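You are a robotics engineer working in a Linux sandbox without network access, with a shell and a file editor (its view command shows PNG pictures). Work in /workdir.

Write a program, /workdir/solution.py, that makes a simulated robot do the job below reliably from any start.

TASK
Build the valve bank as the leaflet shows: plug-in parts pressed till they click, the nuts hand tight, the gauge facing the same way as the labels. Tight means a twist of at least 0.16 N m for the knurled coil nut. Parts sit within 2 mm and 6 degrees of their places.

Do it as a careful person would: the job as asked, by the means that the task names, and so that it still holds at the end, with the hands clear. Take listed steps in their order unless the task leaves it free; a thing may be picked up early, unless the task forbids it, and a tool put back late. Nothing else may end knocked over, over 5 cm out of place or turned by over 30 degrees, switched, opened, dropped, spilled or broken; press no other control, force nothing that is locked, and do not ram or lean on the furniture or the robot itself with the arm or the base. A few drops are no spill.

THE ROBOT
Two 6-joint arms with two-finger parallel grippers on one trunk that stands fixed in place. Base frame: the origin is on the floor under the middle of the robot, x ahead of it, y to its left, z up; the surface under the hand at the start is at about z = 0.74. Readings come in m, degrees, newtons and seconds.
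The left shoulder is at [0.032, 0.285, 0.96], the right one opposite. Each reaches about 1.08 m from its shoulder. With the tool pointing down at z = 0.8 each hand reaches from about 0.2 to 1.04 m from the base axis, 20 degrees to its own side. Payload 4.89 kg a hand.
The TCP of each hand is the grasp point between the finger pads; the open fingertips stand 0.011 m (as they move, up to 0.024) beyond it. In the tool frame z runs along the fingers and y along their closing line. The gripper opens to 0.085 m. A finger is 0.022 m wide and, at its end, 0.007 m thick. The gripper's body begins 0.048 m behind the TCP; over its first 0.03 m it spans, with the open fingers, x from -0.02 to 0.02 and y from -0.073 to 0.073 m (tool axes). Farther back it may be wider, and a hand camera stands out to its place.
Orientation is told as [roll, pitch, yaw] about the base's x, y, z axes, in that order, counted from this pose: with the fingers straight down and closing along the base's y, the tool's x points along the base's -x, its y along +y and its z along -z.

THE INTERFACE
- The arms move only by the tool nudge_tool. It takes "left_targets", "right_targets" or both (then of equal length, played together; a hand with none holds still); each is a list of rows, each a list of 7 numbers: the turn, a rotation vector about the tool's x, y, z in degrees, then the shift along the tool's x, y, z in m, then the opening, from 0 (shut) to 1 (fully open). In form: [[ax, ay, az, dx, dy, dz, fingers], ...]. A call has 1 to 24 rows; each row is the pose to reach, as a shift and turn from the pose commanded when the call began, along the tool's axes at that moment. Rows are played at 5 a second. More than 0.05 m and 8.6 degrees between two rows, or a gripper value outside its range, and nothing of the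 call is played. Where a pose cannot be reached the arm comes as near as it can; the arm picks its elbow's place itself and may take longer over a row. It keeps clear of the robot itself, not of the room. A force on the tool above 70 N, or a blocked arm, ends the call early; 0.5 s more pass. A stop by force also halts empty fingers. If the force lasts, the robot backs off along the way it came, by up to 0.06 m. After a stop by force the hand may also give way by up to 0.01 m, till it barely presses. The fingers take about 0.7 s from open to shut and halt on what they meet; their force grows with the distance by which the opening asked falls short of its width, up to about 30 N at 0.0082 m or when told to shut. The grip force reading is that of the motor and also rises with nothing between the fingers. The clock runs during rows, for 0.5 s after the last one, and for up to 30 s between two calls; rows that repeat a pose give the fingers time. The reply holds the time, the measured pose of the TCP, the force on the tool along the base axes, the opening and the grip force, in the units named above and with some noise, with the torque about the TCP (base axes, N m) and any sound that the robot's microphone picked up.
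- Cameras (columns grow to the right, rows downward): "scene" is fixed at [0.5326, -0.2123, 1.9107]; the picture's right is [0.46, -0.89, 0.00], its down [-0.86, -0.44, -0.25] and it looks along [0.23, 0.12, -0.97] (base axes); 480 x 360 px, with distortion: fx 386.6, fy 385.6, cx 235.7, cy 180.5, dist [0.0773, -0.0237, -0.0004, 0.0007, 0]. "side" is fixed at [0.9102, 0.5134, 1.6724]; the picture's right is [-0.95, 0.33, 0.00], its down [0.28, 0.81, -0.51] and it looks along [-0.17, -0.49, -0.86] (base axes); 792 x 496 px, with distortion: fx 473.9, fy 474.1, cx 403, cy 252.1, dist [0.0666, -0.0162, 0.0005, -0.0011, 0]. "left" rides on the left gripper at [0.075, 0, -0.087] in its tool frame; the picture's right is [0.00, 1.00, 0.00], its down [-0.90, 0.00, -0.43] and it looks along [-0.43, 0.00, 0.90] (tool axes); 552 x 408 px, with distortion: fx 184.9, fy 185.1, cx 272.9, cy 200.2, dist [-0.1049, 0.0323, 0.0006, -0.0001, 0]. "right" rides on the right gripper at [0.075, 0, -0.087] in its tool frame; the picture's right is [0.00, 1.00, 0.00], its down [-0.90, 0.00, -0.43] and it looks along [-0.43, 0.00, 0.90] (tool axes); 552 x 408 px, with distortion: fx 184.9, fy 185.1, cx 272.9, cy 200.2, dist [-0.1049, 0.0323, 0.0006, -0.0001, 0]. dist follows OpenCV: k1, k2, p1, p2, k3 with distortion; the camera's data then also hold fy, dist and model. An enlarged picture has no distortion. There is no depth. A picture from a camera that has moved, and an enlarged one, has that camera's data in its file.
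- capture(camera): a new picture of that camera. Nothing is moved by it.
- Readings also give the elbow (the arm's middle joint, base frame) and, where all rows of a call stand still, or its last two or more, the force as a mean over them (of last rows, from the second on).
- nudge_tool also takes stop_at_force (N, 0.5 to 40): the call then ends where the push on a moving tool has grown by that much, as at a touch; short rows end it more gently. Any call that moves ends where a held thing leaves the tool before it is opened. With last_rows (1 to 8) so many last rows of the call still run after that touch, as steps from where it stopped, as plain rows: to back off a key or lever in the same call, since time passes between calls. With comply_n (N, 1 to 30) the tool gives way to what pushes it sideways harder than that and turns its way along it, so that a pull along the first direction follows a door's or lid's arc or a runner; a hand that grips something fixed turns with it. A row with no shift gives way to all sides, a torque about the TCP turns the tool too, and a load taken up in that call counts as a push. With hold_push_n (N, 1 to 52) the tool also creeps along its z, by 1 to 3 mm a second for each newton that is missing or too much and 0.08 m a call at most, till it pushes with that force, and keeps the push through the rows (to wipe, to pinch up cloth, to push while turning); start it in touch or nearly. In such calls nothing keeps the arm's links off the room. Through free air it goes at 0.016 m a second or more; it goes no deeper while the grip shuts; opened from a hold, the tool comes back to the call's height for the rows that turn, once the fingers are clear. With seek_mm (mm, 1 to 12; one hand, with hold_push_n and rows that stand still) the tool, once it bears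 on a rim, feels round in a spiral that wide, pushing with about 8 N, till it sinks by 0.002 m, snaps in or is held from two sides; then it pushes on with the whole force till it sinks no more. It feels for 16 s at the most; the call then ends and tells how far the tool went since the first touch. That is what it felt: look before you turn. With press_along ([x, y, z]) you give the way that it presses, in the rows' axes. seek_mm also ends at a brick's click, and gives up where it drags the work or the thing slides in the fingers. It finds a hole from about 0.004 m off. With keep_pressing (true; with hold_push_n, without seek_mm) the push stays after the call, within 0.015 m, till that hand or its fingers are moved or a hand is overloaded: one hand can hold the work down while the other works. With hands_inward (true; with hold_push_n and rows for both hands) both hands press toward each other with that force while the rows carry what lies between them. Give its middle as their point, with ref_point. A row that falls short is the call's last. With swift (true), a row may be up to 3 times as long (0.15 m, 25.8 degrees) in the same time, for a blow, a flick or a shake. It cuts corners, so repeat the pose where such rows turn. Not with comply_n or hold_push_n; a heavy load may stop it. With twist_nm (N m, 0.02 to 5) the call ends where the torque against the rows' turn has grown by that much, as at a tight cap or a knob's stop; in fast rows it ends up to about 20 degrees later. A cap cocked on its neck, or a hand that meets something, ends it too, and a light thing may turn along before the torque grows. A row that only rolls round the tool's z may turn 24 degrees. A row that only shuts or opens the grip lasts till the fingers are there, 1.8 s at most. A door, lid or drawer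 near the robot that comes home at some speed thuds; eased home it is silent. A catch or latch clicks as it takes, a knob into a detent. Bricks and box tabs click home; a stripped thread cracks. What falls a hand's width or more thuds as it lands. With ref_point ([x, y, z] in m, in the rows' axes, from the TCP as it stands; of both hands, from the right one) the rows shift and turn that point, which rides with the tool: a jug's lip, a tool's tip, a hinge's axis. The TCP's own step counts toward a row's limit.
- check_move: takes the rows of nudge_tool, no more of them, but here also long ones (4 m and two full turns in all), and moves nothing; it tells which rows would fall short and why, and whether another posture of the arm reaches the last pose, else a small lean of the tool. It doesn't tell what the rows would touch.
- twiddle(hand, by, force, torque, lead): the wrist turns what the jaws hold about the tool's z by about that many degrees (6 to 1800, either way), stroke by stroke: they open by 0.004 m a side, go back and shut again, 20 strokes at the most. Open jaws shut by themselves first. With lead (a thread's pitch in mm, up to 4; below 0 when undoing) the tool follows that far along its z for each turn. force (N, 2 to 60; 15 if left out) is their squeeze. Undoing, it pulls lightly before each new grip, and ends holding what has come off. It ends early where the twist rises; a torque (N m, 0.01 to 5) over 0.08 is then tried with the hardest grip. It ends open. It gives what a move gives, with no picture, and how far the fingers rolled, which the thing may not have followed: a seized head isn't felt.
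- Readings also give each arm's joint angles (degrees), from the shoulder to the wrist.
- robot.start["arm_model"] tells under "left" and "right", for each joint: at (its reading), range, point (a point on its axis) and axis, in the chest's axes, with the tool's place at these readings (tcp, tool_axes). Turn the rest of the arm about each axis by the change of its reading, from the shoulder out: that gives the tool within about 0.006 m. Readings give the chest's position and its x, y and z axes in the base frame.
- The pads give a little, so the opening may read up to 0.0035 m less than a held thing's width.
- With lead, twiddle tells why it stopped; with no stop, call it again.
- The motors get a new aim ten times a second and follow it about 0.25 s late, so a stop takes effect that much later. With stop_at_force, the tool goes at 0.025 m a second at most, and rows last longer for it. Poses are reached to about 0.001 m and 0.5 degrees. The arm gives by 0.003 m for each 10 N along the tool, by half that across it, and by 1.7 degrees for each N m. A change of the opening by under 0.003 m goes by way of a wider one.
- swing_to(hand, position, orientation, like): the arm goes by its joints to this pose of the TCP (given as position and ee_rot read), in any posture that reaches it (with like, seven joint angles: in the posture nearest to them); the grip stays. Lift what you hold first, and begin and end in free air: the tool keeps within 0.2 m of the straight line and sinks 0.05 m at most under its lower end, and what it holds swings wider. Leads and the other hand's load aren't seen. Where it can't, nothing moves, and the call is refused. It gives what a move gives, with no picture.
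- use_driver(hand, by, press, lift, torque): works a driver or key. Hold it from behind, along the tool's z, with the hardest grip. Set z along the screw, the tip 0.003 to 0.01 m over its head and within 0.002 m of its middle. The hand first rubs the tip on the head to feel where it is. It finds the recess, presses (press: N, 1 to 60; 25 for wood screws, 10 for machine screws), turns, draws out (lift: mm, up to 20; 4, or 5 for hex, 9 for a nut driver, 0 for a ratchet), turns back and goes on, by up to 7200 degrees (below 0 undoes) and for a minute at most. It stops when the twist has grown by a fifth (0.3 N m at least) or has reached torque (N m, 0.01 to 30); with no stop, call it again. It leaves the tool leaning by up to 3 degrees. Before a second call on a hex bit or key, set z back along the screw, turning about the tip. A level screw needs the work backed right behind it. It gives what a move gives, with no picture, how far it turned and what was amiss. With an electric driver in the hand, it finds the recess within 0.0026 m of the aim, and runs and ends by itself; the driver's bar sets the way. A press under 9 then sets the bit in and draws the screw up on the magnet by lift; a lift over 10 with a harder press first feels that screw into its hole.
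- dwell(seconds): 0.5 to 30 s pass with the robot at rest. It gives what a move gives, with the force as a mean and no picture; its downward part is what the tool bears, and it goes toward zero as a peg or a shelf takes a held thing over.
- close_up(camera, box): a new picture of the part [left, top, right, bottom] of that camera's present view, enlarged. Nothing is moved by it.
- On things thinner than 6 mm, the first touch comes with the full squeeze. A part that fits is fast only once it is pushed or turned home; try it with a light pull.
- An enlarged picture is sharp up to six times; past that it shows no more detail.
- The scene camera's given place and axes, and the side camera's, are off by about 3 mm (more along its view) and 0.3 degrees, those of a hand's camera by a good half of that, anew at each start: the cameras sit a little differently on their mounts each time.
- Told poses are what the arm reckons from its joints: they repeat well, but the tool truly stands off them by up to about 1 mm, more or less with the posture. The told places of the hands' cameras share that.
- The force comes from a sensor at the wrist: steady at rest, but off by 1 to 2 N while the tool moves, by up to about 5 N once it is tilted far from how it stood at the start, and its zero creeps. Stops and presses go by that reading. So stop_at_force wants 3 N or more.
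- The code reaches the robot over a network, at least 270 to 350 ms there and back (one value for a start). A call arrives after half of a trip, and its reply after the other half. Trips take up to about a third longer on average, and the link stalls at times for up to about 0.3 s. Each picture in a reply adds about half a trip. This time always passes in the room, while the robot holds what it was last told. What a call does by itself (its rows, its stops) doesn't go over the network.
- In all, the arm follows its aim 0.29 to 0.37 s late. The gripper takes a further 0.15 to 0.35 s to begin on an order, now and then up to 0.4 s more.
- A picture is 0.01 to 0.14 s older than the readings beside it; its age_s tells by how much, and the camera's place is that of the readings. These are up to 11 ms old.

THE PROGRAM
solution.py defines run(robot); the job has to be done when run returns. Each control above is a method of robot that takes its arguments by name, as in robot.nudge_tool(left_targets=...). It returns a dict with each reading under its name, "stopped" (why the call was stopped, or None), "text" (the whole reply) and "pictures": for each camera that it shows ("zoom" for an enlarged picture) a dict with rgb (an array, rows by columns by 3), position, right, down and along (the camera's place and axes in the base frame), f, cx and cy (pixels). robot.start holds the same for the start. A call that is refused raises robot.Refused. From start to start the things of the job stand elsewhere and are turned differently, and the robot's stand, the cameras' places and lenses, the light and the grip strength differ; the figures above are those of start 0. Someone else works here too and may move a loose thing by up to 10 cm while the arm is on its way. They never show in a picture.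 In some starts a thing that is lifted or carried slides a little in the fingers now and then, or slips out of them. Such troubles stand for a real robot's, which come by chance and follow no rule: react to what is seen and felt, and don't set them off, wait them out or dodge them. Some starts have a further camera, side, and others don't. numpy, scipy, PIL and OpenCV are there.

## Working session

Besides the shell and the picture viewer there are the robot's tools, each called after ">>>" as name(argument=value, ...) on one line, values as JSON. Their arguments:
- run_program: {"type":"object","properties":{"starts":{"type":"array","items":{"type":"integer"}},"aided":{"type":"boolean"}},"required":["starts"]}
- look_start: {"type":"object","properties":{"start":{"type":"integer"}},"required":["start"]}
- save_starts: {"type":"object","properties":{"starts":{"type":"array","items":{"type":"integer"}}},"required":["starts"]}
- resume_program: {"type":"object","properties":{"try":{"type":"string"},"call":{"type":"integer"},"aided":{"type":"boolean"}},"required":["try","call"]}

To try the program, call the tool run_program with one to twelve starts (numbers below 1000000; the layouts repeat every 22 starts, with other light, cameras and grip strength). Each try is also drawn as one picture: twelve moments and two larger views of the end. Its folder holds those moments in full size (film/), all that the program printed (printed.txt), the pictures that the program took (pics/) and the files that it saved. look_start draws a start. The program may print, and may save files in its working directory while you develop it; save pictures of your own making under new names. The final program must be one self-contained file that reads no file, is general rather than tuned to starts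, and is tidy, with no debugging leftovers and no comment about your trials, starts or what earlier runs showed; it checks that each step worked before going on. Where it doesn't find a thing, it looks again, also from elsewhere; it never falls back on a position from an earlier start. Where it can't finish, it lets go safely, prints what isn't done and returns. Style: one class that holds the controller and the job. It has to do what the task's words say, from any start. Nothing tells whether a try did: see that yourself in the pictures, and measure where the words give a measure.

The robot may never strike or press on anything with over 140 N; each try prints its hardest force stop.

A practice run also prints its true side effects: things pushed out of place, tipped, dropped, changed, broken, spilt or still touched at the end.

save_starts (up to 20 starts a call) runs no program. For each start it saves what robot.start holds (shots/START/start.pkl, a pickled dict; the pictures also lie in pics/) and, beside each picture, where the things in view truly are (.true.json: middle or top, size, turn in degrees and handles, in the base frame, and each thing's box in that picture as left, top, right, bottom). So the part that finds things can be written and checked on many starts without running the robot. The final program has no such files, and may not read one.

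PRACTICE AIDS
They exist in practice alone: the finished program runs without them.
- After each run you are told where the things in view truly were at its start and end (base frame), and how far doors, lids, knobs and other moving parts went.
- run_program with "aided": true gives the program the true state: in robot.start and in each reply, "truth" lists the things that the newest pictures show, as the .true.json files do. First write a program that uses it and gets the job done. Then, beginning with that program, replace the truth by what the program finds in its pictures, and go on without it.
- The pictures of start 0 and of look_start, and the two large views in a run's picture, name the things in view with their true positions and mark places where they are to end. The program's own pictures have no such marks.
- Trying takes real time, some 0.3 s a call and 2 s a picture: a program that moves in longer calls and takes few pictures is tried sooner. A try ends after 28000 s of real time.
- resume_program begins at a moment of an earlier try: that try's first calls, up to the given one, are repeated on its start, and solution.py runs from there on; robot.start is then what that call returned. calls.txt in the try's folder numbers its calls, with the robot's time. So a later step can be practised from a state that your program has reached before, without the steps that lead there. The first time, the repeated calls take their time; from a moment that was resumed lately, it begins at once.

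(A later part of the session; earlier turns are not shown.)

View /tmp/p.png

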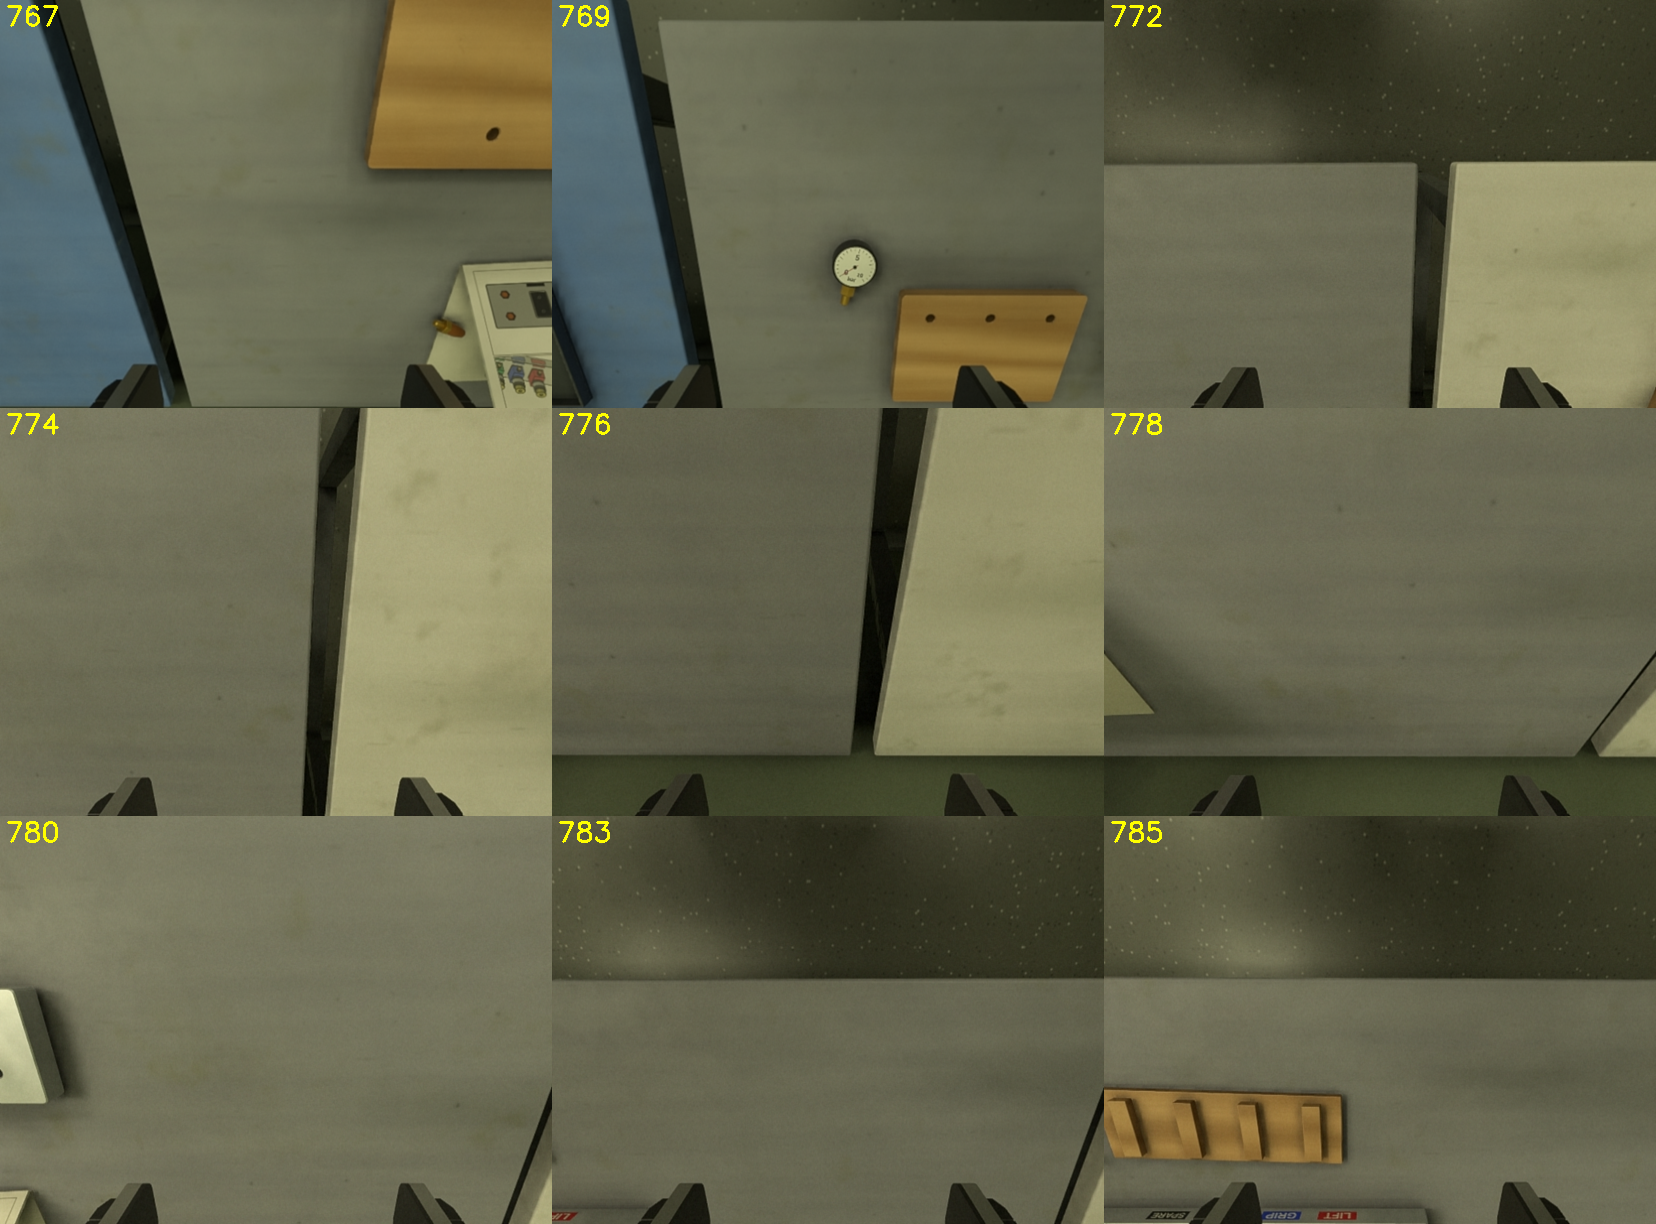

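View /tmp/sil.png

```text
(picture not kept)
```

```bash
cd /workdir; sed -n 158,365p src/e_find.py
```

```text
def unexplained(view, things):
    """The view's paints, with those hidden that these things account for."""
    paint = view.paint.copy()
    for form, pose in things:
        drawn = render(view, form, pose)
        for number in np.unique(drawn[drawn > 0]):
            shown = PAINT["white"] if number == PAINT["metal"] else number
            paint[grown(drawn == number, 4) & (paint == shown)] = PAINT["metal"]
        if form is LEAFLET:
            paint[grown(drawn, 3)] = PAINT["hidden"]
    return np.where(paint == PAINT["wood"], np.uint8(PAINT["orange"]), paint)


def patches(view, paint, name):
    """The middle of each patch of one paint that may belong to a part, and how far it spreads, in pixels."""
    per_mm = MM * view.focal[0] / (view.eye[2] - TABLE)
    core = grown(paint == PAINT[name], -max(1, round((5 if name in ("dark", "white") else 1) * per_mm)))
    _, _, boxes, middles = cv2.connectedComponentsWithStats(core.astype(np.uint8))
    return [(middle, max(width, height) / 2) for (_, _, width, height, area), middle in zip(boxes[1:], middles[1:])
            if area > 6 * per_mm ** 2 and max(width, height) < 130 * per_mm]


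def standing_places(view, pixel, supports):
    """Where a part that shows in the pixel may stand: on the table or on one of the (shape, pose) supports."""
    places = []
    for form, pose in supports:
        level = carry(pose, form.corners[-1 if form is RACK else 0])[:, 2].max()
        place = on_level(view, pixel, level + 0.008)
        if depth_in(form, carry(inverse(pose), np.array([*place[:2], level - 0.013]))) > -0.006:
            places.append(place - [0, 0, 0.008])
    return places + [on_level(view, pixel, TABLE + 0.012) - [0, 0, 0.012]]


def shows_other_face(view, pose):
    """Whether the blanking block shows its black holes where this pose has its screws, or the other way round."""
    facing = unit(view.eye - pose[:3, 3]) @ pose[:3, 2]

    def brightness(radius):
        points = carry(pose, np.vstack([circle(radius, 16 * (facing > 0), x) for x, _ in PINS]) * MM)
        return np.median(cv2.remap(view.tone, np.float32([project(view, points)]), None, cv2.INTER_LINEAR).mean(-1))

    return abs(facing) > 0.5 and (brightness(7.5) - brightness(2) > 0.16) == (facing > 0)


def loose_part(kind, pose, tumbled=False, merit=1.0, one_way=False):
    """A part that isn't fitted yet. A tumbled one doesn't rest squarely on the bench or on a fixture.

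    Of a one-way part it is known which face must be up, though both look alike.
    """
    return Record(kind=kind, pose=pose, tumbled=tumbled, merit=merit, one_way=one_way, examined=False, accessible=False)


def things_of(parts):
    return [(SHAPES[part.kind], part.pose) for part in parts]


def among(views, things, form, pose):
    """The views, knowing which of the (shape, pose) things may stand in front of this shape."""
    distances = [length(carry(place, other.middle) - carry(pose, form.middle)) for other, place in things]
    near = [(other, place) for (other, place), distance in zip(things, distances)
            if 0.012 * (other is form) < distance < form.radius + other.radius + 0.08]
    return [Record(**{**vars(view), "blockers": view.blockers + near}) for view in views]


def judge(views, things, kind, pose, tumbled):
    """Fits a part to the views that show it. Its merit tells how well both its edges and its paints suit them."""
    form = SHAPES[kind]
    views = among(showing(views, form, pose), things, form, pose)
    spread = (3, 3, 3, 10, 10, 10) if tumbled else (3, 3, 0, 0, 0, 8)
    pose, share = fit(views, form, pose, spread, reaches=(12, 10) * tumbled + (8, 6, 4, 3, 2))
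    suits = np.mean([match(view, view.loose, form, pose, (1, 1))[1] for view in views] or [0])
    doubt = np.interp(len(views), (2, 4), (0.62, 0.88)) if tumbled else 1
    return loose_part(kind, pose, tumbled, share ** 1.5 * max(suits, 0) ** 0.5 * doubt)


def resting_guesses(view, kind, supports):
    """The resting poses of this kind of part that suit the view's patches of paint best."""
    form = SHAPES[kind]
    for middle, spread in [patch for name in KINDS[kind].paints for patch in patches(view, view.loose, name)]:
        for place, (down, period) in product(standing_places(view, middle, supports), KINDS[kind].rests):
            leeway = [min(spread, 40) + form.radius * view.focal[0] / length(place - view.eye)] * 2
            pose, suits = best_of(match(view, view.loose, form, resting(form, down, place, yaw), leeway)
                                  for yaw in range(0, period, 15))
            if suits > 0.3:
                yield pose


def sightings(views, paint):
    """The few points above the bench at which several views show most of a paint that nothing accounts for."""
    points = np.mgrid[0.5:1.2:0.006, -0.9:0.6:0.006, TABLE:TABLE + 0.125:0.006].reshape(3, -1).T
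    total, most = np.zeros((2, len(points)))
    for view in views:
        blur = 7 * MM * view.focal[0] / (view.eye[2] - TABLE)
        shown = cv2.GaussianBlur(np.float32(view.loose == PAINT[paint]), (0, 0), blur)
        pixels = project(view, points)
        columns, rows = np.clip(pixels, 0, view.size - 1).astype(int).T
        votes = shown[rows, columns] * in_picture(view, pixels)
        total, most = total + votes, np.maximum(most, votes)
    agreed = total - most
    for _ in range(3):
        if agreed.max() > 0.1:
            point = points[agreed.argmax()]
            agreed[length(points - point) < 0.035] = 0
            yield point


def attitudes(kind):
    """Turns, some 20 degrees apart, that cover all the ways in which this kind of part can look different."""
    heights = np.linspace(1, -1, 110)
    ups = [np.sqrt(1 - height ** 2) * toward(137.5 * number) + height * Z for number, height in enumerate(heights)
           if height > -0.1 or not KINDS[kind].reversible]
    return [frame(X + 0.01 * Y, up) @ turn(Z, spin) for up in ups
            for spin in (range(0, KINDS[kind].symmetry, 20) if KINDS[kind].symmetry > 60 else [0])]


def tumbled_guesses(views, kind):
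    """The poses of this kind of part, turned in any way, that suit the paints in several views best."""
    form = SHAPES[kind]
    for paint, point in [(paint, point) for paint in KINDS[kind].paints for point in sightings(views, paint)]:
        painted = form.skin[np.array(form.colours)[form.solid] == paint].mean(0)
        near = [view for view in views if in_picture(view, project(view, point), 20)]
        near = sorted(near, key=lambda view: length(view.eye - point))[:5]
        found = []
        for attitude in attitudes(kind):
            pose = shift(*point) @ attitude @ shift(*-painted)
            middle, suits = carry(pose, form.middle), 0
            weight, pull = 0.02 * np.eye(3), np.zeros(3)
            for view in near:
                leeway = [0.014 * view.focal[0] / length(point - view.eye)] * 2
                slid, merit = match(view, view.loose, form, pose, leeway)
                sight = unit(middle - view.eye)
                across = (np.eye(3) - np.outer(sight, sight)) * max(merit, 0) ** 2
                weight, pull, suits = weight + across, pull + across @ (slid - pose)[:3, 3], suits + merit
            found.append((moved(pose, np.linalg.solve(weight, pull)), suits))
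        yield from (pose for pose, _ in sorted(found, key=lambda entry: -entry[1])[:10])


def overlap(a, b):
    """How deep two (shape, pose) things reach into each other outside their holes."""
    distance = length(carry(a[1], a[0].middle) - carry(b[1], b[0].middle))
    if not 8 * MM < distance < a[0].radius + b[0].radius:
        return np.inf if distance <= 8 * MM else 0

    def solid(form, points):
        return (length(points[:, None, :2] - form.bores) > 7 * MM).all(1)

    depths = [0]
    for (form, pose), (other, place) in ((a, b), (b, a)):
        points = carry(inverse(pose) @ place, other.skin[solid(other, other.skin)])
        depths.append(depth_in(form, points[solid(form, points)]).max(initial=0))
    return max(depths)


def possible(part, others):
    """Whether a part keeps out of the bench and of the other (shape, pose) things, and doesn't lie under a fixture."""
    form, depth = SHAPES[part.kind], (3 if part.tumbled else 1.4) * MM
    above = carry(part.pose, form.middle) + 4 * MM * Z
    return carry(part.pose, form.hull)[:, 2].min() > TABLE - depth and all(
        overlap((form, part.pose), (other, pose)) < depth
        and not (other is MANIFOLD and depth_in(other, carry(inverse(pose), above)) > 0 and above[2] < TABLE + 0.012)
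        for other, pose in others)


def distinct(kind, poses):
    """The poses without those that look much like an earlier one."""
    hull, kept = SHAPES[kind].hull, []
    for pose in poses:
        points = carry(pose, hull)
        if all(length(points[::len(hull) // 12, None] - other).min(1).max() > 2 * MM for other in kept):
            kept.append(points)
            yield pose


def propped(part):
    """The poses that a part which seems to lie flat would have if it were propped up on one side."""
    form = SHAPES[part.kind]
    middle = carry(part.pose, form.middle)
    return [part.pose] + [moved(turned(part.pose, 16 * toward(angle), middle), Z * rise * MM)
                          for angle, rise in product(range(0, 360, 60), (0, 6))]


def spot(views, wanted, fixed, hints=()):
    """Finds loose parts, at most those in the list of wanted kinds, around and on the fixed (shape, pose) things.

    Those that show clearly at rest are taken first, then the others are sought in all attitudes. hints are parts as
    they were last known.
    """
    supports = [thing for thing in fixed if any(thing[0] is form for form in (MANIFOLD, RACK, HOLDER))]
    parts, wanted = [], list(wanted)
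    for least in (0.62, 0.28):
        things, found = fixed + things_of(parts), []
        for view in views:
            view.loose = unexplained(view, things)
        for kind in sorted(set(wanted)):
            guesses = [pose for view in views for pose in resting_guesses(view, kind, supports)]
            at_rest = [judge(views, things, kind, pose, False) for pose in distinct(kind, guesses)]
            found += at_rest
            found += [judge(views, things, kind, part.pose, part.tumbled) for part in hints if part.kind == kind]
            if least < 0.5:
                guesses = [pose for part in sorted(at_rest, key=lambda part: -part.merit)[:2] for pose in propped(part)]
                guesses += tumbled_guesses(views, kind)
                found += [judge(views, things, kind, pose, True) for pose in distinct(kind, guesses)]
        for part in sorted(found, key=lambda part: -part.merit - 0.03 * part.pose[2, 2] * (not part.tumbled)):
            if part.merit > least and part.kind in wanted and possible(part, fixed + things_of(parts)):
                parts.append(part)
                wanted.remove(part.kind)
    return parts
```

```bash
cd /workdir; md5sum solution.py runs/043_start159/solution.py runs/043_start170/solution.py; grep -n "#" solution.py | grep -v "# ----" ; grep -n "print(" solution.py; cat runs/043_*/printed.txt | grep -c "slipped out"; cat runs/043_*/printed.txt | grep -c "isn't where"
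```

```text
a833712d05bf9edd963e01f2f628f497  solution.py
a833712d05bf9edd963e01f2f628f497  runs/043_start159/solution.py
a833712d05bf9edd963e01f2f628f497  runs/043_start170/solution.py
230:RACK.weights[RACK.points[:, 2] > 8.01 * MM] = 1e-6  # The gaskets cover its ribs.
1799:        if firm:  # The wrist swings back after such a stop, and the nut must not be left with a turn that way.
1828:                if twist < 1.5 * TIGHT:  # Fingers that slip this early still take the nut a little farther each time.
1999:                print(f"Step {step + 1}, {kind}: {trouble}")
2013:            print(f"Stopped: {trouble}")
2018:        print("Not done: " + ", ".join(undone) if undone else "The valve bank is built.")
8
3
```

View /tmp/last.png

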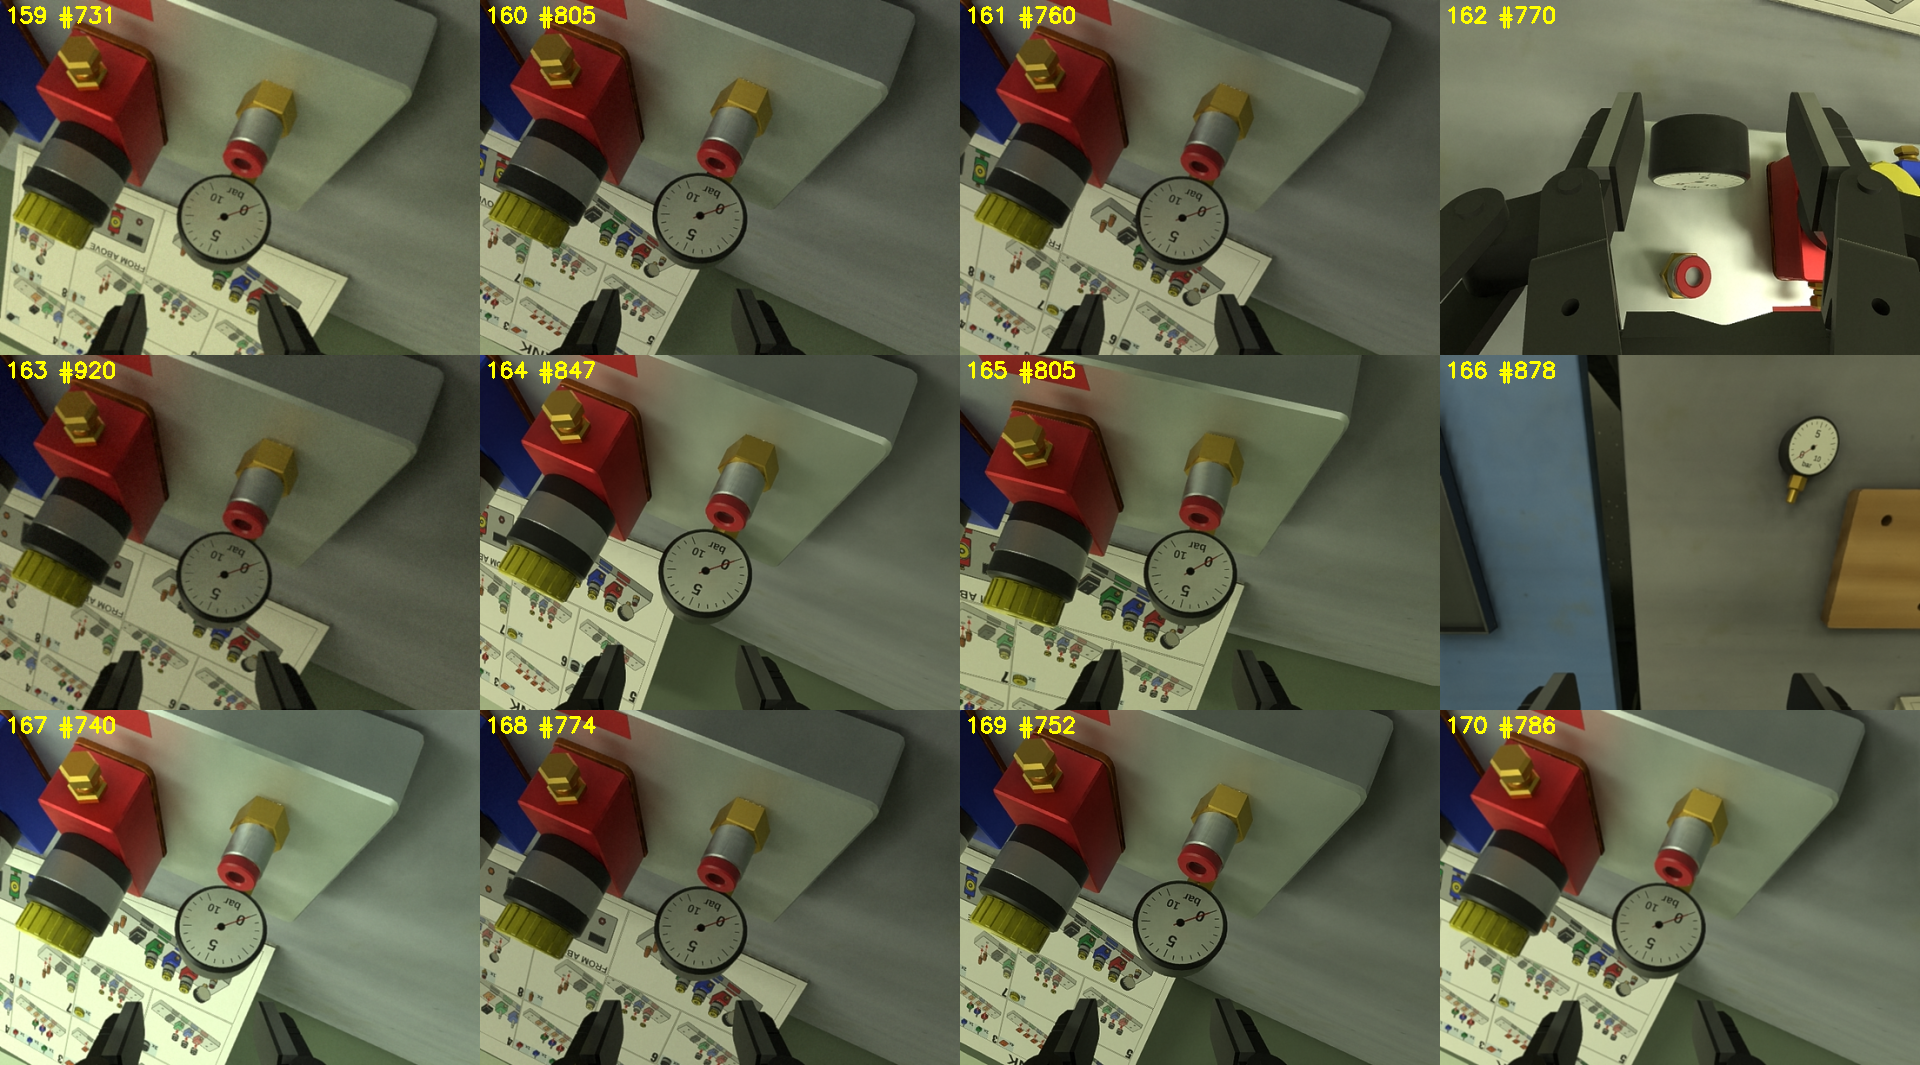

